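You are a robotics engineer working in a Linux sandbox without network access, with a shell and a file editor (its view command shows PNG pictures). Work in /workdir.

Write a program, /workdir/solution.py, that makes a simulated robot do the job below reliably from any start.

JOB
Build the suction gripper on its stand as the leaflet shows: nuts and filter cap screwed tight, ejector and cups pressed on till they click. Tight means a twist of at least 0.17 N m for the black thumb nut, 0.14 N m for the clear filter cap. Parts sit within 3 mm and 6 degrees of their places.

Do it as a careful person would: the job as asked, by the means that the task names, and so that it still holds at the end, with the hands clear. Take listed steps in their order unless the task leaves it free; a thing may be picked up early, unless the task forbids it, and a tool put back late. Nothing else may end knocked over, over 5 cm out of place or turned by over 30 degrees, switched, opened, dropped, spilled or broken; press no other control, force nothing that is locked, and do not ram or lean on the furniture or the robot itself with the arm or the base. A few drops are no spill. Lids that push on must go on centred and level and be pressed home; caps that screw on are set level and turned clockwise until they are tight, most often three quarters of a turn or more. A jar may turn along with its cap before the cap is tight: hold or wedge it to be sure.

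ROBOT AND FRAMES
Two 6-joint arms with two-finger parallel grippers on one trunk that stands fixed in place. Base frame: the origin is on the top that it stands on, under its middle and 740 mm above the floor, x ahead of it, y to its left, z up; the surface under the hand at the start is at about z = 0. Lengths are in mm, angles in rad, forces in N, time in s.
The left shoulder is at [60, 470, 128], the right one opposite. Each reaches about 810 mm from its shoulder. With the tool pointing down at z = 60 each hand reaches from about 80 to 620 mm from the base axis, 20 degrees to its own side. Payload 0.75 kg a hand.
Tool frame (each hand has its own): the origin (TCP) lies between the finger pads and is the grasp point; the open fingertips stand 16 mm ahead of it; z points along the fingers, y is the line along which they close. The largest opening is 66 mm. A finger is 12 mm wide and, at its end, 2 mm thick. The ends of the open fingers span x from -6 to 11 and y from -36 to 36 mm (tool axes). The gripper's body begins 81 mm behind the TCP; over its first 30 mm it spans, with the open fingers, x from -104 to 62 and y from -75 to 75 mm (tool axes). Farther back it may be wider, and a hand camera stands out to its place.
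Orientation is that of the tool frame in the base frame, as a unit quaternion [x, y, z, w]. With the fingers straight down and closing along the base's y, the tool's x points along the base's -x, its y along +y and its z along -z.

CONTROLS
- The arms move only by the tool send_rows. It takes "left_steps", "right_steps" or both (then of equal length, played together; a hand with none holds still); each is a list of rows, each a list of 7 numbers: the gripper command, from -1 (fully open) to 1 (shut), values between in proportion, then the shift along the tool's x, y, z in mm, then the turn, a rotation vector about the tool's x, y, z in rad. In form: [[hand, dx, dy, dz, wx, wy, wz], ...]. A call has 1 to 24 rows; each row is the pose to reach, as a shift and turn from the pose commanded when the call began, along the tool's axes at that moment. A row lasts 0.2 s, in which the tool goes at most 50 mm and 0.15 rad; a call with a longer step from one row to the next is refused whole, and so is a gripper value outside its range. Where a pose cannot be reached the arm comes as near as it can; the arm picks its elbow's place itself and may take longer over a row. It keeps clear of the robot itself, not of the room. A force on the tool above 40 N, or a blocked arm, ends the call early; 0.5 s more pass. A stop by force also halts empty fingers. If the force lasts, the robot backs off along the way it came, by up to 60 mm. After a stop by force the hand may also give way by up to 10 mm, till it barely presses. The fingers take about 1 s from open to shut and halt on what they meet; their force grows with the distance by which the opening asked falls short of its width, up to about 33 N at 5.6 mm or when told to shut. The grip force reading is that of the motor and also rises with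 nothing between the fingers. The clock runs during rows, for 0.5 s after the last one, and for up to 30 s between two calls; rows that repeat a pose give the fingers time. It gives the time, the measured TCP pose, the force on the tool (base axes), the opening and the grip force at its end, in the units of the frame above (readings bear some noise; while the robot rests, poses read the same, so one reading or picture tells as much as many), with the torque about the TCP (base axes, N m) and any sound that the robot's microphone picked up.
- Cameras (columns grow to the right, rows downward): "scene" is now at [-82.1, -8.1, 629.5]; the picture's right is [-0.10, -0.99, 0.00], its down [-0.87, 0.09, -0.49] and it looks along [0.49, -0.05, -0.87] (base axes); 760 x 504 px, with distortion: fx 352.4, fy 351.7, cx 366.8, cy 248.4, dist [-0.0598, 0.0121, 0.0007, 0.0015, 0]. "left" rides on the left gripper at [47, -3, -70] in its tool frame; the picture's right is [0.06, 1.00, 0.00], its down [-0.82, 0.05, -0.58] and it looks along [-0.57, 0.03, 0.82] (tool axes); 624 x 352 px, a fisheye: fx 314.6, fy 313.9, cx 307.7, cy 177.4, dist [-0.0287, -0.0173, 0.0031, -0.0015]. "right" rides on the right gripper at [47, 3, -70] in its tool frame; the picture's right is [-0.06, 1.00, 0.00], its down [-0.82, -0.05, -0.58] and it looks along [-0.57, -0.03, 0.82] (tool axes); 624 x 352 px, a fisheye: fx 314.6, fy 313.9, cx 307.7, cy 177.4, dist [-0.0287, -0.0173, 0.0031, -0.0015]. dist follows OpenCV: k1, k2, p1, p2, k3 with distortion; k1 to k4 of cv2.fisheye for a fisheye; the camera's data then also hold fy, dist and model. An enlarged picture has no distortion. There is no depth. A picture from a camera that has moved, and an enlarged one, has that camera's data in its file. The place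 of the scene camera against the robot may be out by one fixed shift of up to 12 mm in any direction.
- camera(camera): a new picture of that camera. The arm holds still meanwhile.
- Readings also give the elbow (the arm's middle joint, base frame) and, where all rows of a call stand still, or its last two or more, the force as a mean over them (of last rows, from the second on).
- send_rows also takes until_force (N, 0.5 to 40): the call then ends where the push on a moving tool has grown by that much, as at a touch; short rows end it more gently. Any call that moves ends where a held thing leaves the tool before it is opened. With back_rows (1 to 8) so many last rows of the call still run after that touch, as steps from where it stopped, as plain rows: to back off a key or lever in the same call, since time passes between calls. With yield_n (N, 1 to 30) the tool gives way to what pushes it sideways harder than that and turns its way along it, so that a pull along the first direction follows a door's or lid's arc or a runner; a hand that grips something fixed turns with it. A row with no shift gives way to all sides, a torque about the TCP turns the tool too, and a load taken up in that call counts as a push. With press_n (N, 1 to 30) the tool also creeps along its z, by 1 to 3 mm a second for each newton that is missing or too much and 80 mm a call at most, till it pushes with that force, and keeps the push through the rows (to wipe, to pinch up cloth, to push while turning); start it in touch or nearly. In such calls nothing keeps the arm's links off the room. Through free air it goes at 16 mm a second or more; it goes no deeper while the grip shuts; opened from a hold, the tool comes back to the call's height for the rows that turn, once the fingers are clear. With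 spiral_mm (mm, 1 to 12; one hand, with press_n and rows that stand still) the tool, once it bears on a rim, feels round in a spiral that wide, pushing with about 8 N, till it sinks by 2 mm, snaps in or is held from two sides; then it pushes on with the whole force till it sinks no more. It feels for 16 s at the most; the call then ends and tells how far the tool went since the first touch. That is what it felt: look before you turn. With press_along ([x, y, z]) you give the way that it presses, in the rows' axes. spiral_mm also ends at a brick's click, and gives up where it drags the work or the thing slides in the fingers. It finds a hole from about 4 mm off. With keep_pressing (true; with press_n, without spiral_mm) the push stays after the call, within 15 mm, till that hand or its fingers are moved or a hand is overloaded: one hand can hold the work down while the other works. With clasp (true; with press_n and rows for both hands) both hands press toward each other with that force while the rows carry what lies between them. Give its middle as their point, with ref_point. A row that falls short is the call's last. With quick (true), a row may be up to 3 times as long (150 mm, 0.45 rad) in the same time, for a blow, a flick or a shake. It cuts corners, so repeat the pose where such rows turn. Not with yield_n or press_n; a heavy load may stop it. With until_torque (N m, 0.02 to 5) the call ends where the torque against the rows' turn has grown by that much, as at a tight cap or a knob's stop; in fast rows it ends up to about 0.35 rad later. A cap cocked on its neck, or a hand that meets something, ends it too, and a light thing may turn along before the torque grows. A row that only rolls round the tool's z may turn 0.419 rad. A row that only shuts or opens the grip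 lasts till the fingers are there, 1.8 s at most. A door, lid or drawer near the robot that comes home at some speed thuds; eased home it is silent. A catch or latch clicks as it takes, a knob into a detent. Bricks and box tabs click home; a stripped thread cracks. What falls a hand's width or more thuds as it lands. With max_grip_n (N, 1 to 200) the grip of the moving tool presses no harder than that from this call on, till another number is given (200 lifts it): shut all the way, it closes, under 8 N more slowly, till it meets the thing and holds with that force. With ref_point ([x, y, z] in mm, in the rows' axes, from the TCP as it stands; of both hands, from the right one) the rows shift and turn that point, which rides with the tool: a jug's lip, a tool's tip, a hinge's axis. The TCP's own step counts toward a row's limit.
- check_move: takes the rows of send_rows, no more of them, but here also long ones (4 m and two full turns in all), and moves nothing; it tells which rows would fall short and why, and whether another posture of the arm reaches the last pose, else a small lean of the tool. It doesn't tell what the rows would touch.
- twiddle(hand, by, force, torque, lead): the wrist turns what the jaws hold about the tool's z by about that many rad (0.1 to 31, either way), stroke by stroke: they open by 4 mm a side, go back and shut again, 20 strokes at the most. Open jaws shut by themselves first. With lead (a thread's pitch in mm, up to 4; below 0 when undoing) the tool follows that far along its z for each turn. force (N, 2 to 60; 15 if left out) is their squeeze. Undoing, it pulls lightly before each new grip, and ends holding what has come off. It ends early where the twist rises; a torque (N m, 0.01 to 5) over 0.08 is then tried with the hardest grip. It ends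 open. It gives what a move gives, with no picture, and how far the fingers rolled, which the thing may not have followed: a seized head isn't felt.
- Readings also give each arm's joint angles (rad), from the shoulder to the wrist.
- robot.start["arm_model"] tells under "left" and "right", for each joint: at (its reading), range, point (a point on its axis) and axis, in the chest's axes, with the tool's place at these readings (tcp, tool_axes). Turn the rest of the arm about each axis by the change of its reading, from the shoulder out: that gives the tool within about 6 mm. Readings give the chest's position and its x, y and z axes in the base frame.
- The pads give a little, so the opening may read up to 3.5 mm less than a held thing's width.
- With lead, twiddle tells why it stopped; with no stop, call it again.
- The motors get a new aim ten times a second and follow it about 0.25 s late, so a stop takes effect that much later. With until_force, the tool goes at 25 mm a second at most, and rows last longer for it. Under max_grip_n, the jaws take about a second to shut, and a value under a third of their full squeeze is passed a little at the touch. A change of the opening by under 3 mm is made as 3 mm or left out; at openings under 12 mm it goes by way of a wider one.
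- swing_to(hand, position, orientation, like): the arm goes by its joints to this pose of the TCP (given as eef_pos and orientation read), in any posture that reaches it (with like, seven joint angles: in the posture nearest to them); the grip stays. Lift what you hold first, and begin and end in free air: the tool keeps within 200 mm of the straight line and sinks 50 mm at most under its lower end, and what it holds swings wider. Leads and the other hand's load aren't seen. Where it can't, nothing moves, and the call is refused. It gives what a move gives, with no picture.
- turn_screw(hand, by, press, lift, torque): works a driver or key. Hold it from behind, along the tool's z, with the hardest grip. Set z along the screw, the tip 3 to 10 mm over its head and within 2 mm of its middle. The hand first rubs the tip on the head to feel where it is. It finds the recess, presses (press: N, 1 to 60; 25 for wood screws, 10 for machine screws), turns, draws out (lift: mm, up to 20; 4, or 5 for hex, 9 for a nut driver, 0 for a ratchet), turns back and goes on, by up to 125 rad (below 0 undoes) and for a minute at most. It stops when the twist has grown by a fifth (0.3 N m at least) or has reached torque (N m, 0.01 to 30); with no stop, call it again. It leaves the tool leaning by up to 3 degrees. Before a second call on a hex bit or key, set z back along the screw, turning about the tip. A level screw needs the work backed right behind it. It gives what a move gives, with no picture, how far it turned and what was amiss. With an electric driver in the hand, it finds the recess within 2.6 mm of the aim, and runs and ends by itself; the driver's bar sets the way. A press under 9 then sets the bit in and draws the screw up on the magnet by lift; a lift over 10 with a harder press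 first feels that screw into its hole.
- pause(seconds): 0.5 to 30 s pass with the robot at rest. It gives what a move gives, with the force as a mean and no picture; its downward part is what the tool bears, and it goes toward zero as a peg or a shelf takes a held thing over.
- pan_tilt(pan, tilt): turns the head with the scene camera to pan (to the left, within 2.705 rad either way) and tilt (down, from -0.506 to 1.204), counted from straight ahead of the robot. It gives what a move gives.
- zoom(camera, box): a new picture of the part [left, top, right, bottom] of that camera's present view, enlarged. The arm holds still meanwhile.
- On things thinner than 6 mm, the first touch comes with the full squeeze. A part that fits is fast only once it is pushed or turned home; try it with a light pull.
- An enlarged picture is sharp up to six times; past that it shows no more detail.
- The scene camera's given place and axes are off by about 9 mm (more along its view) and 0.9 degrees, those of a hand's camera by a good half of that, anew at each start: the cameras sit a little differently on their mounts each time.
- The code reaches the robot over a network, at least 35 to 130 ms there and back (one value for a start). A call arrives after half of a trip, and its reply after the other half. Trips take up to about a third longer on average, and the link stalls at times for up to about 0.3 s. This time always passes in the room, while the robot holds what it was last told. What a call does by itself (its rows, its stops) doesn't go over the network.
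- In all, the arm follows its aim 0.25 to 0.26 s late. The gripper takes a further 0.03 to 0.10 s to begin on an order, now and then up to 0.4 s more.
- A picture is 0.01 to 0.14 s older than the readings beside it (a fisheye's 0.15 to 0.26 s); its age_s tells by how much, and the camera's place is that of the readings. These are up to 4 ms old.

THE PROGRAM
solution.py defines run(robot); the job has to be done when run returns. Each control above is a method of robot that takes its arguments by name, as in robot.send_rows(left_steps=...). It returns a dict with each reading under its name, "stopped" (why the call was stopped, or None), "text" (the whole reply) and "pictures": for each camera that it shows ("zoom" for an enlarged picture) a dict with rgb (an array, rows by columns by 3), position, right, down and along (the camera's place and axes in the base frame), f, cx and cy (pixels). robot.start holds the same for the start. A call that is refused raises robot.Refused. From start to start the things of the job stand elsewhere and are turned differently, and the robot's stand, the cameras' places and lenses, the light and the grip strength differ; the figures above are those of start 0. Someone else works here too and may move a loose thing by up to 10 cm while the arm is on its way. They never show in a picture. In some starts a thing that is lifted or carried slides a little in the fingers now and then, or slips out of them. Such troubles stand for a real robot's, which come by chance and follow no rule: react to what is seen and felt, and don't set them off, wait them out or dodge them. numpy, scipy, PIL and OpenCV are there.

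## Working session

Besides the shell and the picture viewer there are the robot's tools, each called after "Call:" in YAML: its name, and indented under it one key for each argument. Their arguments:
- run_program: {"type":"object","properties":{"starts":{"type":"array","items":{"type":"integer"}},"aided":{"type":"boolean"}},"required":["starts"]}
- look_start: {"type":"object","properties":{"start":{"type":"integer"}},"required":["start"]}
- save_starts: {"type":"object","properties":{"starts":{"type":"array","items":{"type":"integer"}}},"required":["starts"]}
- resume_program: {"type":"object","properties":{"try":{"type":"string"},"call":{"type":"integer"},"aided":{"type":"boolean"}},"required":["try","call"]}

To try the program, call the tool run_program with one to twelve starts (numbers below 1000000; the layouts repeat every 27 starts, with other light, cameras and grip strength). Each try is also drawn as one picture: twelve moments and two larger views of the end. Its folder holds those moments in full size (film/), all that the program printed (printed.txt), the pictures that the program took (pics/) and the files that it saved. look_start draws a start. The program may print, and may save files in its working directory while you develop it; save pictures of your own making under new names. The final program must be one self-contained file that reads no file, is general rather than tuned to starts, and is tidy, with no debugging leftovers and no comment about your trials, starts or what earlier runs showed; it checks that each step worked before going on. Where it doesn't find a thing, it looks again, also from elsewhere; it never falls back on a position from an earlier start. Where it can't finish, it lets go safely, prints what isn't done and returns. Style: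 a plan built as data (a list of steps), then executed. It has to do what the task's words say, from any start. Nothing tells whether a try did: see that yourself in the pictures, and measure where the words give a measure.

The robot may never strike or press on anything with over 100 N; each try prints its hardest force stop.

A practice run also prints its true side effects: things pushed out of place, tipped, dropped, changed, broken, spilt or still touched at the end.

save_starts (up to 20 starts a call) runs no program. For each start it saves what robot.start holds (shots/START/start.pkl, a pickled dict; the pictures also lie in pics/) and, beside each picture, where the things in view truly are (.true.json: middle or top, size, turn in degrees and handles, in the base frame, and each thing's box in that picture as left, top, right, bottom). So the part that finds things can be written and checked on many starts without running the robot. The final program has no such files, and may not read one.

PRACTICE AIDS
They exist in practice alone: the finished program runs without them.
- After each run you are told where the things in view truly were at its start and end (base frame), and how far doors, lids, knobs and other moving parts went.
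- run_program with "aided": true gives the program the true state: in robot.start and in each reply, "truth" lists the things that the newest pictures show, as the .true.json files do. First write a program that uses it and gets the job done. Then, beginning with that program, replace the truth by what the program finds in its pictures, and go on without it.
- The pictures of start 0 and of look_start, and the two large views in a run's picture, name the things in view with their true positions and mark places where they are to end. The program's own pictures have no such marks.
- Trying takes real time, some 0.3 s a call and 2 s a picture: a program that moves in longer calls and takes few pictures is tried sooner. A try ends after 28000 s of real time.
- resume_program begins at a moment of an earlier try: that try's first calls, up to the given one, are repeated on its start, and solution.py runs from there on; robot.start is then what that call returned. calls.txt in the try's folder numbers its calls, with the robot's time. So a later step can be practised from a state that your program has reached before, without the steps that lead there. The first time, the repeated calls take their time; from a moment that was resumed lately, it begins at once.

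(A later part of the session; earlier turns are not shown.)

```bash
cd /workdir && cat src/40_arm.py
```

```text
# ---------------------------------------------------------------- arms

UPPER_ARM, UPPER_ARM_BEND = np.hypot(59.55, 300), np.arctan2(59.55, 300)
FOREARM, WRIST_TO_TCP = 300.0, 199.75
WIDEST, FINGERTIPS = 66.0, 16.0
SHOULDERS = {"left": np.array([60.0, 470.0, 128.0]), "right": np.array([60.0, -470.0, 128.0])}
READING_SIGNS = {"left": np.array([-1, 1, 1, -1, 1, -1]), "right": np.ones(6)}
JOINTS_LOW = np.array([-2.9, -1.6, 0.3, -2.2, 0.25, -2.9])
JOINTS_HIGH = np.array([2.9, 1.12, 2.8, 2.2, 2.08, 2.9])
LAG_LOW = np.array([-10, -32, -26, -10, -12, -13]) / 1000
LAG_HIGH = np.array([10, 14, 14, 10, 12, 13]) / 1000
SLACK = np.array([19, 44, 38, 17, 16, 18]) / 1000
DEAD_BAND = np.array([10, 24, 17, 7, 6, 7]) / 1000
JOINT_STIFFNESS = np.array([88, 245, 235, 57, 78, 10])
FINGERS_DOWN = np.diag([-1.0, 1.0, -1.0])
WIDE, CLOSE = 0.096, 0.212
STEP, LIGHT_PUSH, FIRM_PUSH = 4.5, 5.0, 11.0
SOFT_GRIP, FULL_GRIP = 10, 200


def arm_layout(shoulder, joints):
    """Tool poses, elbows and wrists for rows of joint angles."""
    waist, upper, lower = joints[:, :1], joints[:, 1:2] + UPPER_ARM_BEND, joints[:, 1:2] + joints[:, 2:3]
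    outward = np.c_[np.cos(waist), np.sin(waist), 0 * waist]
    elbows = shoulder + UPPER_ARM * (np.sin(upper) * outward + np.cos(upper) * UP)
    wrists = elbows + FOREARM * (np.sin(lower) * outward + np.cos(lower) * UP)
    turns = Rotation.from_euler("ZY", np.c_[waist, lower - np.pi / 2]) * Rotation.from_euler("XYX", joints[:, 3:])
    poses = np.tile(np.eye(4), (len(joints), 1, 1))
    poses[:, :3, :3] = turns.as_matrix() @ rot_y(np.pi / 2)
    poses[:, :3, 3] = wrists + WRIST_TO_TCP * poses[:, :3, 2]
    return poses, elbows, wrists


def arm_angles(shoulder, poses):
    """Joint angles, elbow up, for rows of tool poses; a pose out of reach gives a straight elbow."""
    x, y, z = (poses[:, :3, 3] - WRIST_TO_TCP * poses[:, :3, 2] - shoulder).T
    span, lean, waist = np.sqrt(x * x + y * y + z * z), np.arctan2(np.hypot(x, y), z), np.arctan2(y, x)
    upper, lower = (np.arccos(np.clip((a * a + span * span - b * b) / (2 * a * span), -1, 1))
                    for a, b in ((UPPER_ARM, FOREARM), (FOREARM, UPPER_ARM)))
    forearm = Rotation.from_euler("ZY", np.c_[waist, lean + lower - np.pi / 2]).as_matrix()
    m = forearm.transpose(0, 2, 1) @ poses[:, :3, :3] @ rot_y(-np.pi / 2)
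    return np.c_[waist, lean - upper - UPPER_ARM_BEND, upper + lower + UPPER_ARM_BEND,
                 np.arctan2(m[:, 1, 0], -m[:, 2, 0]), np.arccos(np.clip(m[:, 0, 0], -1, 1)),
                 np.arctan2(m[:, 0, 1], m[:, 0, 2])]


def in_range(joints):
    return ((joints > JOINTS_LOW) & (joints < JOINTS_HIGH)).all(-1)


def grip_for(width):
    return float(np.clip(1 - 2 * width / WIDEST, -1, 1))


class Trouble(Exception):
    """Something didn't go as expected."""


class NoWay(Trouble):
    """The arm can't get there without touching something."""


class Arm:
    """One arm: its readings, its commanded joints, and what the cameras have taught about its errors."""

    def __init__(self, robot, name):
        self.robot, self.name, self.shoulder = robot, name, SHOULDERS[name]
        self.read(robot.start)
        self.aim, self.grip, self.back, self.bearing = self.joints, -1.0, SLACK, SLACK
        self.stated_mount = inverse(self.stated(self.joints)) @ camera_pose(robot.start["pictures"][name])
        self.mount, self.balance = self.stated_mount, np.ones(3)
        self.errors = np.zeros(14)
        self.doubt = np.diag(np.array([0.035, 0.015, 0.015, 0.06, 0.06, 0.06, 0.003, 0.003,
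                                       1.0, 1.0, 1.0, 0.008, 0.008, 0.008]) ** 2)
        self.fix, self.taught_at = np.eye(4), np.zeros(6)
        self.part, self.hold, self.taken_at, self.clicked = None, None, 0.0, False
        self.sketch, self.sketched_at = None, 0.0

    @property
    def laden(self):
        return self.part is not None and not self.part.kind.small

    def read(self, reply):
        joints = np.delete(reply[self.name + "_joint angles"], 2) * READING_SIGNS[self.name]
        pose = frame(self.stated(joints)[:3, :3], reply[self.name + "_eef_pos"])
        self.joints = arm_angles(self.shoulder, pose[None])[0]
        self.opening = reply[self.name + "_grip_width"]
        self.wrench = np.r_[reply[self.name + "_wrist_force"], reply[self.name + "_torque"]]

    def stated(self, joints):
        """The tool pose as the robot states it."""
        return arm_layout(self.shoulder, joints[None])[0][0]

    @staticmethod
    def bending(joints, errors):
        """True minus read joint angles: fixed offsets, and a sag that grows with the reach."""
        reach = np.sin(joints[:, 1:2] + UPPER_ARM_BEND) + np.sin(joints[:, 1:2] + joints[:, 2:3]) - 1.4
        return errors[:6] + reach * np.r_[0, errors[6:8], 0, 0, 0]

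    def layout(self, joints, errors=None):
        """True tool poses, elbows and wrists for rows of read joint angles."""
        errors = self.errors if errors is None else errors
        poses, elbows, wrists = arm_layout(self.shoulder, joints + self.bending(joints, errors))
        return self.fix @ poses @ nudged(np.eye(4), errors[8:]), elbows, wrists

    def pose(self, joints=None):
        return self.layout((self.joints if joints is None else joints)[None])[0][0]

    def solve(self, poses):
        """The joint readings at which the tool truly stands at these poses."""
        flanges = inverse(self.fix) @ np.reshape(poses, (-1, 4, 4)) @ inverse(nudged(np.eye(4), self.errors[8:]))
        joints = arm_angles(self.shoulder, flanges)
        return (joints - self.bending(joints, self.errors)).reshape(np.shape(poses)[:-2] + (6,))

    def camera_doubt(self):
        """How the camera's pose depends on the errors, and its covariance along its own axes."""
        nudges = self.errors + 1e-5 * np.eye(len(self.errors))
        camera = self.pose() @ self.mount
        slopes = np.array([offset(self.layout(self.joints[None], e)[0][0] @ self.mount, camera) for e in nudges]).T
        slopes /= 1e-5
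        play = 4.0 if self.laden else 1.0
        return slopes, slopes @ self.doubt @ slopes.T + np.linalg.inv(stiffness([1.0] * 3 + [0.25] * 3)) * play

    def learn(self, camera, information):
        """Take in where a picture has shown the camera to be."""
        slopes, spread = self.camera_doubt()
        gain = self.doubt @ slopes.T @ np.linalg.inv(spread)
        if not self.laden and np.abs(self.joints - self.taught_at).max() > 0.2:
            self.taught_at = self.joints
            self.errors = self.errors + gain @ offset(camera, self.pose() @ self.mount)
            self.doubt = self.doubt - gain @ (spread - np.linalg.inv(information)) @ gain.T
        self.fix = camera @ inverse(self.pose() @ self.mount)

    def call(self, control, **arguments):
        reply = getattr(self.robot, control)(**arguments)
        self.read(reply)
        self.clicked |= any(sound in reply.get("heard", "") for sound in ("click", "snap"))
        if reply["stopped"]:
            self.aim = self.joints
        gone = "left the tool" in (reply["stopped"] or "") or self.opening < 0.6 * self.taken_at
        if self.part and gone and not self.clicked:
            part, self.part = self.part, None
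            part.lost = True
            raise Trouble(f"the {part.kind.name} slipped out of the fingers")
        return reply

    def follow(self, path, **options):
        """Command these joint angles row by row. Returns the last reply."""
        rows = []
        for before, after in zip([self.aim, *path], path):
            step = offset(self.stated(after), self.stated(before))
            rows += list(np.linspace(before, after, int(max(norm(step[:3]) / 46, norm(step[3:]) / 0.145)) + 2)[1:])
        for first in range(0, len(rows), 24):
            stretch, origin = np.array(rows[first:first + 24]), self.stated(self.aim)
            steps = [[self.grip, *offset(pose, origin).tolist()] for pose in arm_layout(self.shoulder, stretch)[0]]
            reply = self.call("send_rows", **{self.name + "_steps": steps}, **options)
            if reply["stopped"]:
                return reply
            self.aim = stretch[-1]
        self.aim = self.joints + np.clip(self.aim - self.joints, LAG_LOW, LAG_HIGH)
        return reply

    def sweep(self, corners, pace):
        """Rows along straight stretches in joint space that ease in and out; pace is in mm a row."""
        corners = np.array([self.aim, *corners])
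        fine = np.vstack([np.linspace(a, b, 40, endpoint=False) for a, b in zip(corners, corners[1:])] + [corners[-1]])
        poses = arm_layout(self.shoulder, fine)[0]
        turns = Rotation.from_matrix(poses[1:, :3, :3] @ poses[:-1, :3, :3].transpose(0, 2, 1)).magnitude()
        lengths = np.max([np.linalg.norm(np.diff(poses[:, :3, 3], axis=0), axis=1) / pace, turns / 0.14], 0)
        way = np.r_[0, np.cumsum(lengths + 1e-9)]
        count = int(way[-1]) + 2
        steps = np.minimum(np.minimum(np.arange(count) + 1, np.arange(count, 0, -1)) / 2, 1)
        marks = np.cumsum(steps) / steps.sum() * way[-1]
        return list(np.array([np.interp(marks, way, column) for column in fine.T]).T)

    def line(self, start, end):
        """Joint angles along a straight line between two true poses."""
        move = gap(end, start)
        shares = np.linspace(0, 1, int(norm(move[:3]) / 15) + 2)[1:]
        return self.solve([frame(rot(move[3:] * s) @ start[:3, :3], start[:3, 3] + move[:3] * s) for s in shares])

    def come_down(self, corners, pace):
        """Sweep along these joint angles, and end with every joint bearing against its friction as self.back says."""
        rows, self.bearing = self.sweep([*corners[:-1], corners[-1] + self.back], pace), self.back
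        return self.follow([*rows, *(corners[-1] + self.back * share for share in (0.8, 0.55, 0.3, 0.1, 0))])

    def bear_for(self, pose):
        """Let each joint bear the way that it turns when the tool sinks on this pose."""
        rise = self.solve(raised(pose, 12)) - self.solve(pose)
        ways = np.where(np.abs(rise) > 0.003, np.sign(rise), [1, -1, -1, 1, 1, 1])
        self.back = ways * np.maximum(np.abs(rise), SLACK)

    def settle(self, pose, within=0.9):
        """Come down again and again on a true pose, correcting the command, till the tool stands there."""
        for gain in (1.0, 0.7, 0.5):
            if norm(gap(self.pose(), pose) * [1, 1, 0.25, 30, 30, 15]) < within:
                break
            self.come_down([self.aim + gain * (self.solve(pose) - self.joints)], 15)
            note('   settle', deg6(gap(self.pose(), pose)))  #DEV

    def glide(self, pose, pace=6, **options):
        """Go straight to a true pose; the command of a joint that has to turn round first crosses its dead band."""
        path = self.line(self.pose(), pose)
        ways = path[-1] - self.joints
        turning = (ways * self.bearing > 0) & (np.abs(ways) > 0.006)
        lag = self.aim - self.joints + turning * np.sign(ways) * DEAD_BAND
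        self.bearing = np.where(turning, -self.bearing, self.bearing)
        rows = self.sweep([self.joints + lag, *(path + lag)], pace)
        return self.follow([*rows, rows[-1]], **options)

    def slopes(self):
        """How the tool shifts and turns with each joint."""
        return np.array([gap(self.pose(self.joints + 1e-5 * row), self.pose()) / 1e-5 for row in np.eye(6)])

    def lead(self, wrench):
        """How far the joints' commands have to lead for the tool to press with this force and torque."""
        return self.slopes() @ (wrench / [1000, 1000, 1000, 1, 1, 1]) / JOINT_STIFFNESS

    def lower(self, way):
        """Go straight down by about this way, step by step, till the tool is held up; then take the load off."""
        top, lag, stalls = self.pose(), self.aim - self.joints, 0
        for asked in np.arange(1, way / STEP + 6) * STEP:
            before, aim = self.pose()[2, 3], self.solve(raised(top, -asked)) + lag
            stopped = self.follow([(self.aim + aim) / 2, aim, aim])["stopped"]
            note('   lower', asked, deg6(gap(self.pose(), top)), self.wrench[:3])  #DEV
            stalls = stalls + 1 if before - self.pose()[2, 3] < STEP / 3 else 0
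            held_up = stopped or stalls > 2 or self.wrench[2] > (LIGHT_PUSH if stalls else FIRM_PUSH)
            if held_up or top[2, 3] - self.pose()[2, 3] > way + STEP:
                break
        self.follow([self.joints + lag] * 2)

    def rise(self, height, pace=12):
        """Go straight up by this height, or at least by most of it."""
        top = raised(self.pose(), height)
        for _ in range(3):
            if self.pose()[2, 3] > top[2, 3] - max(height / 4, 2) or self.glide(top, pace)["stopped"]:
                break

    def feel_round(self):
        """Bear down lightly and lead the tool round in a spiral, by the wrist alone. Returns whether it sank."""
        height, lag = self.pose()[2, 3], self.aim - self.joints
        centre = self.aim + self.lead(np.r_[-LIGHT_PUSH * UP, 0, 0, 0])
        sway, turns = np.linalg.pinv(self.slopes()[3:, [0, 1, 5]])[:2], np.linspace(0, 2, 21)
        for radius in (1, 3, 5):
            spiral = (radius + turns)[:, None] * np.c_[np.cos(2 * np.pi * turns), np.sin(2 * np.pi * turns)]
            self.follow([centre, *(centre + np.pad(spiral @ sway, ((0, 0), (3, 0)))), centre, centre])
            note('   circle', self.part.kind.name, radius, self.pose()[2, 3] - height, self.wrench[:3])  #DEV
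            if self.pose()[2, 3] < height - 2:
                self.follow([self.joints + lag] * 2)
                return True
        return False

    def press(self, force):
        """Lead the command of each joint on, till the tool bears straight down with this force and no other."""
        pose = self.pose()  #DEV
        lead = self.lead(self.wrench - np.r_[force * UP, 0, 0, 0])
        self.follow([self.aim + share * lead for share in (0.3, 0.6, 0.8, 1, 1, 1, 1)])
        note('   press', force, self.wrench[:3], deg6(gap(self.pose(), pose)), self.opening, 'SNAP' * self.clicked)  #DEV

    def roll(self, angle, pace=0.4, rest=0, **options):
        """Turn the last joint alone, by so many rad a row, and stand still for so many rows."""
        marks = [*np.linspace(0, angle, int(abs(angle) / pace) + 2)[1:], *[angle] * rest]
        self.aim = self.aim + np.eye(6)[5] * angle
        steps = [[self.grip, 0, 0, 0, 0, 0, float(mark)] for mark in marks]
        return self.call("send_rows", **{self.name + "_steps": steps}, **options)

    def screw(self, last, torque):
        """Turn the last joint on to this angle; where it stalls, turn on bit by bit till it bears this torque.

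        Returns the torque that it bore in the end.
        """
        reply, twists = self.roll(last - self.aim[5], 0.3, until_torque=0.1), [0.0] * 3
        while reply["stopped"] and len(twists) < 20 and np.mean(twists[-3:]) < torque and self.aim[5] < JOINTS_HIGH[5]:
            self.roll(0.05, rest=3)
            twists.append(self.wrench[5])
        note('  stroke', self.joints[5], self.opening, np.array(twists[3:]) * 100)  #DEV
        return float(np.mean(twists[-3:]))

    def unscrew(self, first, last):
        """Turn what is between the open fingers back by one stroke."""
        opening = self.opening
        self.roll(last - self.aim[5])
        self.set_opening(0)
        self.roll(first - self.aim[5], 0.3)
        self.set_opening(opening)

    def set_opening(self, width, **options):
        self.grip = grip_for(width)
        return self.follow([self.aim] * 2, **options)

    def take(self, thing, point, across):
        """Note that the pads have closed on this point of the thing, and have squared it to them."""
        hold = inverse(self.pose()) @ thing.pose
        point, squaring = apply(hold, point), frame(swing(hold[:3, :3] @ across, [0, 1, 0]))
        self.hold = shift(point[0], 0, point[2]) @ squaring @ shift(*-point) @ hold
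        self.part, self.taken_at, self.sketch, self.clicked = thing, self.opening, None, False
        thing.origin = thing.pose

    def look(self, trim):
        """An enlarged picture from the hand's camera, with this share cut off at either side."""
        height, width = self.robot.start["pictures"][self.name]["rgb"].shape[:2]
        box = [round(trim * width), 0, round((1 - trim) * width), height]
        picture = self.robot.zoom(camera=self.name, box=box)["pictures"]["zoom"]
        view = View(picture, self.pose() @ self.mount, self.balance)
        view.riders = [Body(hand_shape(round(self.opening)), inverse(self.mount))]
        if self.part:
            self.part.pose = self.pose() @ self.hold
        return view

    def calibrate(self):
        """Find the camera's colour cast, and its place on the hand from where it sees the open fingers."""
        self.balance = np.ones(3)
        self.balance = self.look(WIDE).white_balance()
        view = self.look(WIDE)
        view.pose, view.riders = self.stated_mount, []
        fingers = Body(hand_shape(round(self.opening)), np.eye(4))
        result, _ = locate(view, [fingers], view, stiffness((5.5, 5.5, 5.5, 0.5, 0.5, 0.5)))
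        note('mount', self.name, result, deg6(gap(view.pose, self.stated_mount)), self.balance)  #DEV
        if result > GOOD_SCORE:
            self.mount = view.pose
        return result > GOOD_SCORE
```

```bash
cd /workdir && cat src/45_grips.py src/25_drawings.py src/00_head.py src/10_geometry.py
```

```text
# ---------------------------------------------------------------- ways to hold the parts, and routes to their seats

PAD_X = 3.0
HOVER = 55.0
PLAYS = ((7.0, 0.0), (4.5, 0.2), (2.5, 1.8))
CROWDING = ((16, 0.1), (10, 0.3), (6, 0.8), (4, 2.0), (2, 5.0), (0, np.inf))
RELAY_COST, POOR_SIGHT_COST, COLLISION = 3.5, 4.0, 40.0
ROUTE_ENDS = 10
SHARED_SPOT = np.array([170.0, 0.0])

# A hold: the point between the pads, how far it lies along the tool's z, the part's width there, the turn that lays
# the part's y along the line on which the fingers close, their greatest lean about that line (degrees), a cost, and
# whether it is firm enough to fit the part.
Hold = collections.namedtuple("Hold", "point depth width turn lean cost fits", defaults=[True])
ACROSS, FLAT, ENDS = np.eye(3), rot_z(np.pi / 2), rot_x(np.pi / 2)
HOLDS = {
    "manifold": [Hold((0, 0, 10), 11.5, 56, ACROSS, 30, 0),
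                 *[Hold((x, 0, 10), 11.5, 56, ACROSS, 15, 4) for x in (-22, 22)]],
    "plunger": [Hold((0, 0, 36), 6, 9.6, ACROSS, 180, 0), Hold((0, 0, 29), 12.5, 10, ACROSS, 180, 1.5),
                Hold((0, 0, 29), 14.4, 10, ACROSS, 60, 2), Hold((0, 0, 47), 10, 10, ACROSS, 30, 2),
                Hold((0, 0, 27.5), 13.5, 55, ENDS, 0, 6),
                *[Hold((0, 0, z), 14, 10, ACROSS, 180, 3, False) for z in (6, 22, 33, 43)]],
    "keeper": [Hold((0, 0, 4), 11, 52, ACROSS, 30, 0), Hold((0, 0, 4), 14, 52, ACROSS, 8, 2)],
    "nut": [Hold((0, 0, 10), 9.5, 23.4, ACROSS, 180, 0), Hold((0, 0, 10.5), 13, 23.4, ACROSS, 180, 0.9),
            Hold((0, 0, 7), 13, 23.4, ACROSS, 180, 1.5), Hold((0, 0, 7.5), 9, 15, ENDS, 0, 1)],
    "filter": [Hold((0, 0, 13), 8, 14, ACROSS, 180, 0), Hold((0, 0, 13), 13, 14, ACROSS, 180, 1),
               Hold((0, 0, 11), 12, 22, ENDS, 0, 2),
               *[Hold((0, 0, z), 14, 14, ACROSS, 180, 3, False) for z in (4, 18)]],
    "cap": [Hold((0, 0, 23), 6, 31.6, ACROSS, 180, 0), Hold((0, 0, 24), 12, 31.6, ACROSS, 180, 0.8),
            Hold((0, 0, 18), 6, 36, ENDS, 0, 2)],
    "ejector": [Hold((0, 0, 24), 8, 40, ACROSS, 180, 0), Hold((0, 0, 24), 12, 40, ACROSS, 180, 0.5),
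                Hold((0, 0, 28), 10, 18, FLAT, 180, 0.3), Hold((0, 7, 28), 11, 56, ENDS, 180, 3)],
    "cup": [Hold((0, 0, 17), 8, 21, ACROSS, 180, 0), Hold((0, 0, 17), 12, 21, ACROSS, 180, 0.6),
            Hold((0, 0, 4), 11, 14, ACROSS, 180, 2.5, False), Hold((0, 0, 13.5), 10, 27, ENDS, 0, 2)]}

Move = collections.namedtuple("Move", "cost arm thing hold grip destination final")


@functools.cache
def grips_of(kind):
    """Tool poses in the part's frame, by hold and by spin about its axis, and the hold that each row belongs to."""
    grips = []
    for hold in HOLDS[kind.name]:
        leans = [angle for angle in np.arange(-180, 180, 7.5) if abs(angle) <= hold.lean]
        for angle, flip in itertools.product(leans, (0, np.pi) if kind.folds == 1 or not hold.lean else (0,)):
            turn = hold.turn @ rot_y(angle * DEGREE) @ FINGERS_DOWN @ rot_z(flip)
            grips.append((frame(turn, hold.point - turn @ (PAD_X, 0, hold.depth)), hold))
    tools, holds = zip(*grips)
    spins = np.array([frame(rot_z(2 * np.pi * k / kind.folds)) for k in range(kind.folds)])
    return spins @ np.array(tools)[:, None], holds


def crowding(relief, poses, points, wider, under):
    """For each pose, a cost that grows as its points come near what stands on the bench."""
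    world = points @ poses[:, :3, :3].transpose(0, 2, 1) + poses[:, None, :3, 3]
    cells, costs = relief.cells(world), np.zeros(len(poses))
    for margin, cost in CROWDING:
        costs[(relief.grown(margin + wider)[cells] > world[..., 2] - under).any(1)] = cost
    return costs


def hand_crowding(relief, tools, opening, spare=0):
    blades, body = hand_points(round(opening))
    return np.maximum(crowding(relief, tools, blades, spare, 1.5 + spare), crowding(relief, tools, body, 6, 6 + spare))


def arm_strain(relief, arm, joints):
    """For each posture, a cost that grows near the end of the reach; infinite out of range or in collision."""
    _, elbows, wrists = arm.layout(joints)
    forearm = np.linspace(elbows, wrists, 6, axis=1)
    blocked = (relief.at(forearm, 56) > forearm[..., 2] - 50).any(1) | ~in_range(joints)
    cramped = np.minimum(joints - JOINTS_LOW, JOINTS_HIGH - joints) / [0.2, 0.1, 0.5, 0.3, 0.3, 0.3]
    return np.where(blocked, np.inf, (np.clip(1 - cramped, 0, 1) ** 2).sum(1) * 1.5)


def opening_costs(relief, tools, width, plays=PLAYS):
    """For each play between the open fingers and the part, what it costs to have the hand at these poses."""
    return np.array([hand_crowding(relief, tools, min(width + 2 * play, WIDEST)) + cost for play, cost in plays])


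def best_opening(relief, tool, width):
    return min(width + 2 * PLAYS[opening_costs(relief, tool[None], width).argmin()][0], WIDEST)


def tool_costs(relief, arms, tools, widths, plays=PLAYS[1:], headroom=HOVER):
    """What it costs each arm to come down on each of these tool poses, round parts of these widths."""
    tilt, roll = np.arccos(np.clip(-tools[:, 2, 2], -1, 1)) / (50 * DEGREE), np.abs(tools[:, 2, 1]) / DEGREE
    common = np.where((tilt < 1.25) & (roll < 22), 0.6 * tilt ** 2 + tilt ** 4 + (roll / 12) ** 2, np.inf)
    for width in set(widths):
        chosen = np.isfinite(common) & (widths == width)
        common[chosen] += opening_costs(relief, tools[chosen], width, plays).min(0)
    costs, chosen = np.array([common] * len(arms)), np.isfinite(common)
    for row, arm in zip(costs, arms if chosen.any() else ()):
        row[chosen] += np.max([arm_strain(relief, arm, arm.solve(raised(tools[chosen], h))) for h in (0, headroom)], 0)
    return costs


def grip_costs(relief, arms, kind, pose, **options):
    """What it costs each arm to take the part at this pose by each of its grips."""
    grips, holds = grips_of(kind)
    widths = np.repeat([hold.width for hold in holds], kind.folds)
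    costs = tool_costs(relief, arms, pose @ grips.reshape(-1, 4, 4), widths, **options)
    return costs.reshape(len(arms), len(holds), -1)


def fitting_costs(relief, arm, kind, seat):
    """What it costs to fit the part by each grip: it has to be firm, and a small part in clear view, not end on."""
    (grips, holds), eye, middle = grips_of(kind), arm.mount[:, 3], apply(seat, kind.shape.middle)
    end_on = grips[:, :, 2, :3] @ unit(eye[:3]) > np.cos(20 * DEGREE)
    sight_lines = np.linspace(middle, (seat @ grips @ eye)[..., :3], 21)[5:]
    hidden = (relief.at(sight_lines, 2) > sight_lines[..., 2]).any(0)
    return np.where([[hold.fits] for hold in holds], POOR_SIGHT_COST * kind.small * (end_on | hidden), np.inf)


def relay_poses(bench, relief, kind, rests):
    """Ways to set a part down on bare places, well apart, where both arms have the best chance of reaching it."""
    grid = level_grid((240, 0, 0), 340, 10).reshape(-1, 3)
    room = np.sum([relief.at(grid, round(kind.shape.radius) + rim) < 1 for rim in (14, 30, 46, 62)], 0)
    spots = []
    for k in np.argsort(np.linalg.norm(grid[:, :2] - SHARED_SPOT, axis=1) / 70 - room):
        if len(spots) < 3 and room[k] and bench.inset(grid[k]) > 90 and all(norm(grid[k] - s) > 80 for s in spots):
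            spots.append(grid[k])
    turns = [turn for rest in rests for turn in kind.turned(rest, 45)]
    return [kind.squared(shift(*spot) @ turn) for spot in spots for turn in turns]


def first_move(bench, arms, thing, seat, depth, failures, rests, direct=True):
    """The first move of the cheapest way to bring the thing to its seat: at once, or by way of these rests."""
    kind, relief = thing.kind, bench.relief([thing])
    grips, holds = grips_of(kind)
    hold_costs = np.array([hold.cost for hold in holds])
    thing.pose = raised(kind.squared(thing.pose), max(-thing.skin[:, 2].min(), 0))
    picks = grip_costs(relief, arms, kind, thing.pose) + hold_costs[:, None]
    for tool in failures:
        misses = np.linalg.norm((thing.pose @ grips - tool)[..., :3, :] * [60, 60, 60, 1], axis=(2, 3))
        picks += 3 * np.exp(-(misses / 40) ** 2)
    ends = [seat] + (relay_poses(bench, relief, kind, rests) if rests else [])
    tables = [grip_costs(relief, arms, kind, seat, headroom=depth + 30) + fitting_costs(relief, arms[0], kind, seat)]
    tables += [grip_costs(relief, arms, kind, pose, plays=PLAYS[1:2]) for pose in ends[1:]]
    best = np.array([table.min(2) for table in tables])
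    links = (best[:, None] + best[None] + hold_costs).min((2, 3)) + RELAY_COST
    onward = np.r_[0, links[1:, 0]]
    onward = np.minimum(onward, (links + onward).min(1))
    if not direct:
        onward = np.r_[np.inf, np.minimum(onward[1:], 20)]
    totals = picks.min(2) + best + onward[:, None, None]
    end, side, hold = np.unravel_index(totals.argmin(), totals.shape)
    grip, last = (grips[hold, table[side, hold].argmin()] for table in (picks, tables[end]))
    return Move(totals.min(), arms[side], thing, holds[hold], grip, ends[end] @ last @ inverse(grip), end == 0)


def best_move(bench, arms, things, seat, depth, failures, direct=True):
    """The cheapest move that brings one of these things nearer to the seat; relays are tried only at need."""
    kind = things[0].kind
    for rests, enough in (([], RELAY_COST + 2), (kind.rests, 3 * RELAY_COST), (kind.rests + kind.odd, np.inf)):
        moves = [first_move(bench, arms, thing, seat, depth, failures, rests, direct) for thing in things]
        move = min(moves, key=lambda move: move.cost)
        if move.cost < enough:
            break
    return move


def rolled(arm, tool, angle):
    """The tool pose turned about its z, so that the arm's last joint stands at this angle."""
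    return tool @ frame(rot_z(angle - arm.solve(tool)[5]))


def best_stroke(relief, arms, tool, width):
    """The arm that can turn its hand farthest at this pose, and the first and last angle of its last joint."""
    angles, strokes = np.linspace(-2.5, 2.5, 26), []
    for arm in arms:
        tools = np.array([rolled(arm, tool, angle) for angle in angles])
        costs = tool_costs(relief, [arm], tools, np.full(len(tools), width))[0]
        strokes += [(angles[b] - angles[a] - costs[a:b + 1].mean(), arm, angles[a], angles[b])
                    for a, b in itertools.combinations(range(len(angles)), 2)]
    worth, *stroke = max(strokes, key=lambda entry: entry[0])
    if np.isinf(worth):
        raise Trouble("there is no room to turn the hand")
    return stroke


def way_costs(relief, arm, corners):
    """What each posture costs along straight stretches in joint space; a collision costs COLLISION or more."""
    joints = np.vstack([np.linspace(a, b, int(np.abs(b - a).max() / 0.04) + 2) for a, b in zip(corners, corners[1:])])
    tools = arm.layout(joints)[0]
    away = np.min([np.linalg.norm(tools[:, :2, 3] - end[:2, 3], axis=1) for end in tools[[0, -1]]], 0) > 25
    costs = 0.03 + COLLISION * np.isinf(arm_strain(relief, arm, joints))
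    for spare, chosen, worst in ((0, away | True, COLLISION), (14, away, 3)):
        near = hand_crowding(relief, tools[chosen], arm.opening, spare)
        if arm.part:
            near += crowding(relief, tools[chosen] @ arm.hold, arm.part.shape.dots, spare, spare - 2)
        costs[chosen] += np.minimum(near, worst)
    return costs


def route(relief, arm, joints, pose):
    """Joint angles at the corners of the best clear way from these to a true pose: straight, higher, or by a hub."""
    start, ends, ways = arm.pose(joints), np.array([joints, arm.solve(pose)]), []
    for height in (0, 130, 180, 240, 320):
        tops = arm.solve([raised(end, max(height - end[2, 3], 0)) for end in (start, pose)])
        tops = np.where(in_range(tops)[:, None], tops, ends)
        hub = arm.solve(frame(FINGERS_DOWN, (295, 0.6 * arm.shoulder[1], max(height, 130))))
        for hubs in ([], np.where([1, 0, 0, 0, 0, 1], tops, hub), np.where([0, 0, 0, 0, 0, 1], tops, hub)):
            corners = np.array([ends[0], tops[0], *hubs, tops[1], ends[1]])
            ways.append((way_costs(relief, arm, corners), corners[1:]))
    costs, corners = min(ways, key=lambda way: way[0].sum())
    _DEV['cost'] = costs.sum()  #DEV
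    if (costs[ROUTE_ENDS:-ROUTE_ENDS] >= COLLISION).any():
        raise NoWay(f"there is no clear way for the {arm.name} arm")
    return corners
# ---------------------------------------------------------------- drawings (mm; z is up as built)

PIN_PLACES = ((-43.0, 0.0), (81.0, -20.0))
STUD_PLACES = ((-104.0, 0.0), (18.0, 0.0))
PLUNGER_PLACES = ((-68.0, 16.0), (-18.0, 16.0), (-68.0, -16.0), (-18.0, -16.0))
BOSS_PLACE, POCKET_PLACE = (101.0, 0.0), (59.0, 5.0)
STAND_TOP = 28.0

STAND = Shape(
    block((-108, 107), (-45, 45), (0, 10.6), "grey"),
    block((-93, -23), (-24, 24), (10.6, 27), "light"),
    block((47, 97), (-27, 24), (10.6, 27), "light"),
    block((-130.6, 130.2), (-13, 13), (0, 2.3), "grey"),
    *[Lathe([(3, 27), (3, 40.2), (1.3, 43)], at=place) for place in PIN_PLACES])
MANIFOLD = Shape(
    block((-121, 121), (-28, 28), (0, 20), "blue"),
    Lathe([(12, 20), (12, 27), (11, 28), (3, 28), (3, 37.5), (1.6, 40)], at=BOSS_PLACE),
    *[Lathe([(7, 20), (7, 23), (3, 23), (3, 44), (2, 46)], at=place) for place in STUD_PLACES],
    *[Opening((*place, 20), 5.35) for place in PLUNGER_PLACES],
    *[Opening((*place, 20), 3.5) for place in PIN_PLACES],
    Opening((*POCKET_PLACE, 20), (5.4, 12.4)))
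KEEPER = Shape(
    block((-74, 74), (-26, 26), (0, 8), "light"),
    *[Opening((x, y, 8), 5.5) for x in (-25, 25) for y in (-16, 16)],
    *[Opening((x, 0, 8), 3.5) for x in (-61, 61)])
KEEPER_REST = Shape(block((-60, 60), (-17, 17), (0, 12), "pink"))
LONG_TRAY = Shape(
    block((-120, 120), (-30, 30), (0, 14), "pink"),
    Opening((-2, 0, 14), 8.0), Opening((100, 5, 14), (6.0, 13.0)))
WIDE_TRAY = Shape(
    block((-95, 95), (-45, 45), (0, 18), "pink"),
    *[Opening((x, y, 18), radius) for x in (-69, -23, 23, 69) for y, radius in ((24, 8.0), (-24, 5.7))])
PLUNGER = Shape(
    Lathe([(4.2, 0), (5, 1), (5, 12), (8, 12), (8, 15), (5, 15), (5, 29)], "yellow", shiny=True),
    Lathe([(4.8, 29), (4.8, 42)], shiny=True),
    Lathe([(5, 42), (5, 44.5), (3, 46), (3, 52.7), (1.6, 55)], "yellow", shiny=True))
NUT = Shape(Lathe([(7, 0), (7, 5), (11.8, 5), (11.8, 14.7)], "dark"),
            Opening((0, 0, 14.7), 3.2), Opening((0, 0, 0), 4.0, facing=-1))
FILTER = Shape(Lathe([(7, 0), (7, 22)], "grey"), Opening((0, 0, 22), 3.5), Opening((0, 0, 0), 3.5, facing=-1))
CAP = Shape(Lathe([(16.3, 0), (16.3, 13.4)], "dark"), Lathe([(15.9, 13.4), (15.9, 34.3)], "grey"),
            Opening((0, 0, 0), 12.5, facing=-1), rough=[Lathe([(12, 34), (12, 36)])])
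CUP = Shape(Lathe([(7, 0), (7, 11), (10.5, 14), (8.1, 17), (10.5, 20), (8.1, 22.5), (11, 27)], "red"),
            Opening((0, 0, 0), 3.2, facing=-1))
EJECTOR = Shape(
    block((-9, 9), (-20, 20), (8, 37), "grey"), block((-5, 5), (-7, 17), (0, 8), "dark"),
    Lathe([(6.9, 37), (6.9, 55.5)], "yellow", at=(0, 9.7)),
    Lathe([(5.2, 37), (5.2, 44), (4.3, 44), (4.3, 53)], at=(0, -10.7)),
    Lathe([(4.6, 53), (4.6, 56)], "blue", at=(0, -10.7)))
LEAFLET = Shape(Prism([(x, y, z) for x in (-210, 210) for y, z in ((0, 0), (146, 265), (193, 0))], "grey"), spacing=3)
ARM_BASE = Shape(
    Prism([(a * x, b * y, z) for x, y in ((101.6, 42.1), (42.1, 101.6))
           for a in (-1, 1) for b in (-1, 1) for z in (0, 7.5)], "dark"),
    block((-140, -60), (-55.3, 55.3), (0, 7.5), "dark"),
    rough=[Lathe([(68, 7), (68, 128)]), block((-200, -62), (-47, 47), (0, 70))], spacing=3)
ARM_GUARD = Shape(Lathe([(116, 0), (116, 70)]), spacing=3)
MAST = Shape(
    Lathe([(54, 0), (54, 12)], at=(4, 0)), block((-42, 46), (-42, 42), (0, 70)),
    Prism([(x, y, z) for x, z in ((-40, 70), (30, 70), (-125, 420), (-60, 420)) for y in (-24, 24)]), spacing=3)


@functools.cache
def hand_shape(opening):
    """A hand in its tool frame, with its fingers so many mm apart."""
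    blade = [(x, y, z) for z, xs, ys in ((16, (-1.6, 8.5), (0, 1.5)), (-25, (-16.5, 16.5), (4.3, 19.3)))
             for x in xs for y in ys]
    root = [(x, y, z) for z, half, outer in ((-24, 16.5, 20), (-38, 24, 29), (-81, 30, 29))
            for x in (-half, half) for y in (4.5, outer)]
    blades, roots = ([Prism([(x, side * (y + opening / 2), z) for x, y, z in corners], "dark") for side in (-1, 1)]
                     for corners in (blade, root))
    spur = Prism([(x, y, z) for x, z in ((-102, -96), (-64, -114), (-73, -134), (-111, -117)) for y in (-21, 21)])
    palm = [block((-28, 28), (-66, 66), (-105, -81)), block((-32, 32), (-32, 32), (-200, -105)), spur]
    return Shape(*blades, rough=[*roots, *palm], spacing=16)


@functools.cache
def hand_points(opening):
    """Points on the fingers' blades, and on the rest of the hand with its camera."""
    solids = [*hand_shape(opening).solids, block((32, 62), (-14, 14), (-105, -62))]
    return [np.vstack([solid.skin(step) for solid in group]) for group, step in ((solids[:2], 5), (solids[2:], 18))]
"""Builds the suction gripper on its stand, as its leaflet shows.

The head camera surveys the bench and the hand cameras correct the arms' readings. Each part is found by fitting
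its drawing to the pictures, stood up if it lies, measured in the fingers, lined up by sight and then pushed or
screwed home. PLAN, at the end, lists the steps; each is checked before the next one begins.
"""
import collections
import contextlib
import functools
import itertools

import cv2
import numpy as np
from scipy.linalg import block_diag
from scipy.spatial import ConvexHull
from scipy.spatial.transform import Rotation

DEGREE = np.pi / 180
# ---------------------------------------------------------------- rigid motions

UP = np.array([0.0, 0.0, 1.0])


def rot(vector):
    return cv2.Rodrigues(np.asarray(vector, float))[0]


def rot_x(angle):
    return rot([angle, 0.0, 0.0])


def rot_y(angle):
    return rot([0.0, angle, 0.0])


def rot_z(angle):
    return rot([0.0, 0.0, angle])


def turn_of(matrix):
    return Rotation.from_matrix(matrix[:3, :3]).as_rotvec()


def frame(turn=None, place=(0.0, 0.0, 0.0)):
    pose = np.eye(4)
    if turn is not None:
        pose[:3, :3] = turn
    pose[:3, 3] = place
    return pose


def shift(x=0.0, y=0.0, z=0.0):
    return frame(None, (x, y, z))


def raised(poses, height):
    return shift(z=height) @ poses


def inverse(pose):
    return frame(pose[:3, :3].T, -pose[:3, :3].T @ pose[:3, 3])


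def apply(pose, points):
    return np.asarray(points, float) @ pose[:3, :3].T + pose[:3, 3]


def nudged(pose, step):
    """The pose after a small shift and turn along its own axes."""
    return pose @ frame(rot(step[3:]), step[:3])


def offset(pose, origin):
    """Shift and turn from origin to pose, along the axes of origin."""
    relative = inverse(origin) @ pose
    return np.r_[relative[:3, 3], turn_of(relative)]


def gap(pose, origin):
    """Shift and turn from origin to pose, along the base's axes."""
    return np.r_[pose[:3, 3] - origin[:3, 3], turn_of(pose[:3, :3] @ origin[:3, :3].T)]


def unit(vectors):
    vectors = np.asarray(vectors, float)
    return vectors / np.maximum(np.linalg.norm(vectors, axis=-1, keepdims=True), 1e-9)


def norm(vector):
    return float(np.linalg.norm(vector))


def angle_between(a, b):
    return float(np.arccos(np.clip(unit(a) @ unit(b), -1, 1)))


def swing(a, b):
    """The shortest turn that takes direction a to direction b."""
    axis = np.cross(a, b)
    if norm(axis) < 1e-9:
        axis = np.cross(a, [0.6, 0.8, 0.01])
    return rot(unit(axis) * angle_between(a, b))


def tilt_of(pose):
    return angle_between(pose[:3, 2], UP)


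def heading(vector):
    return float(np.arctan2(vector[1], vector[0]))
```

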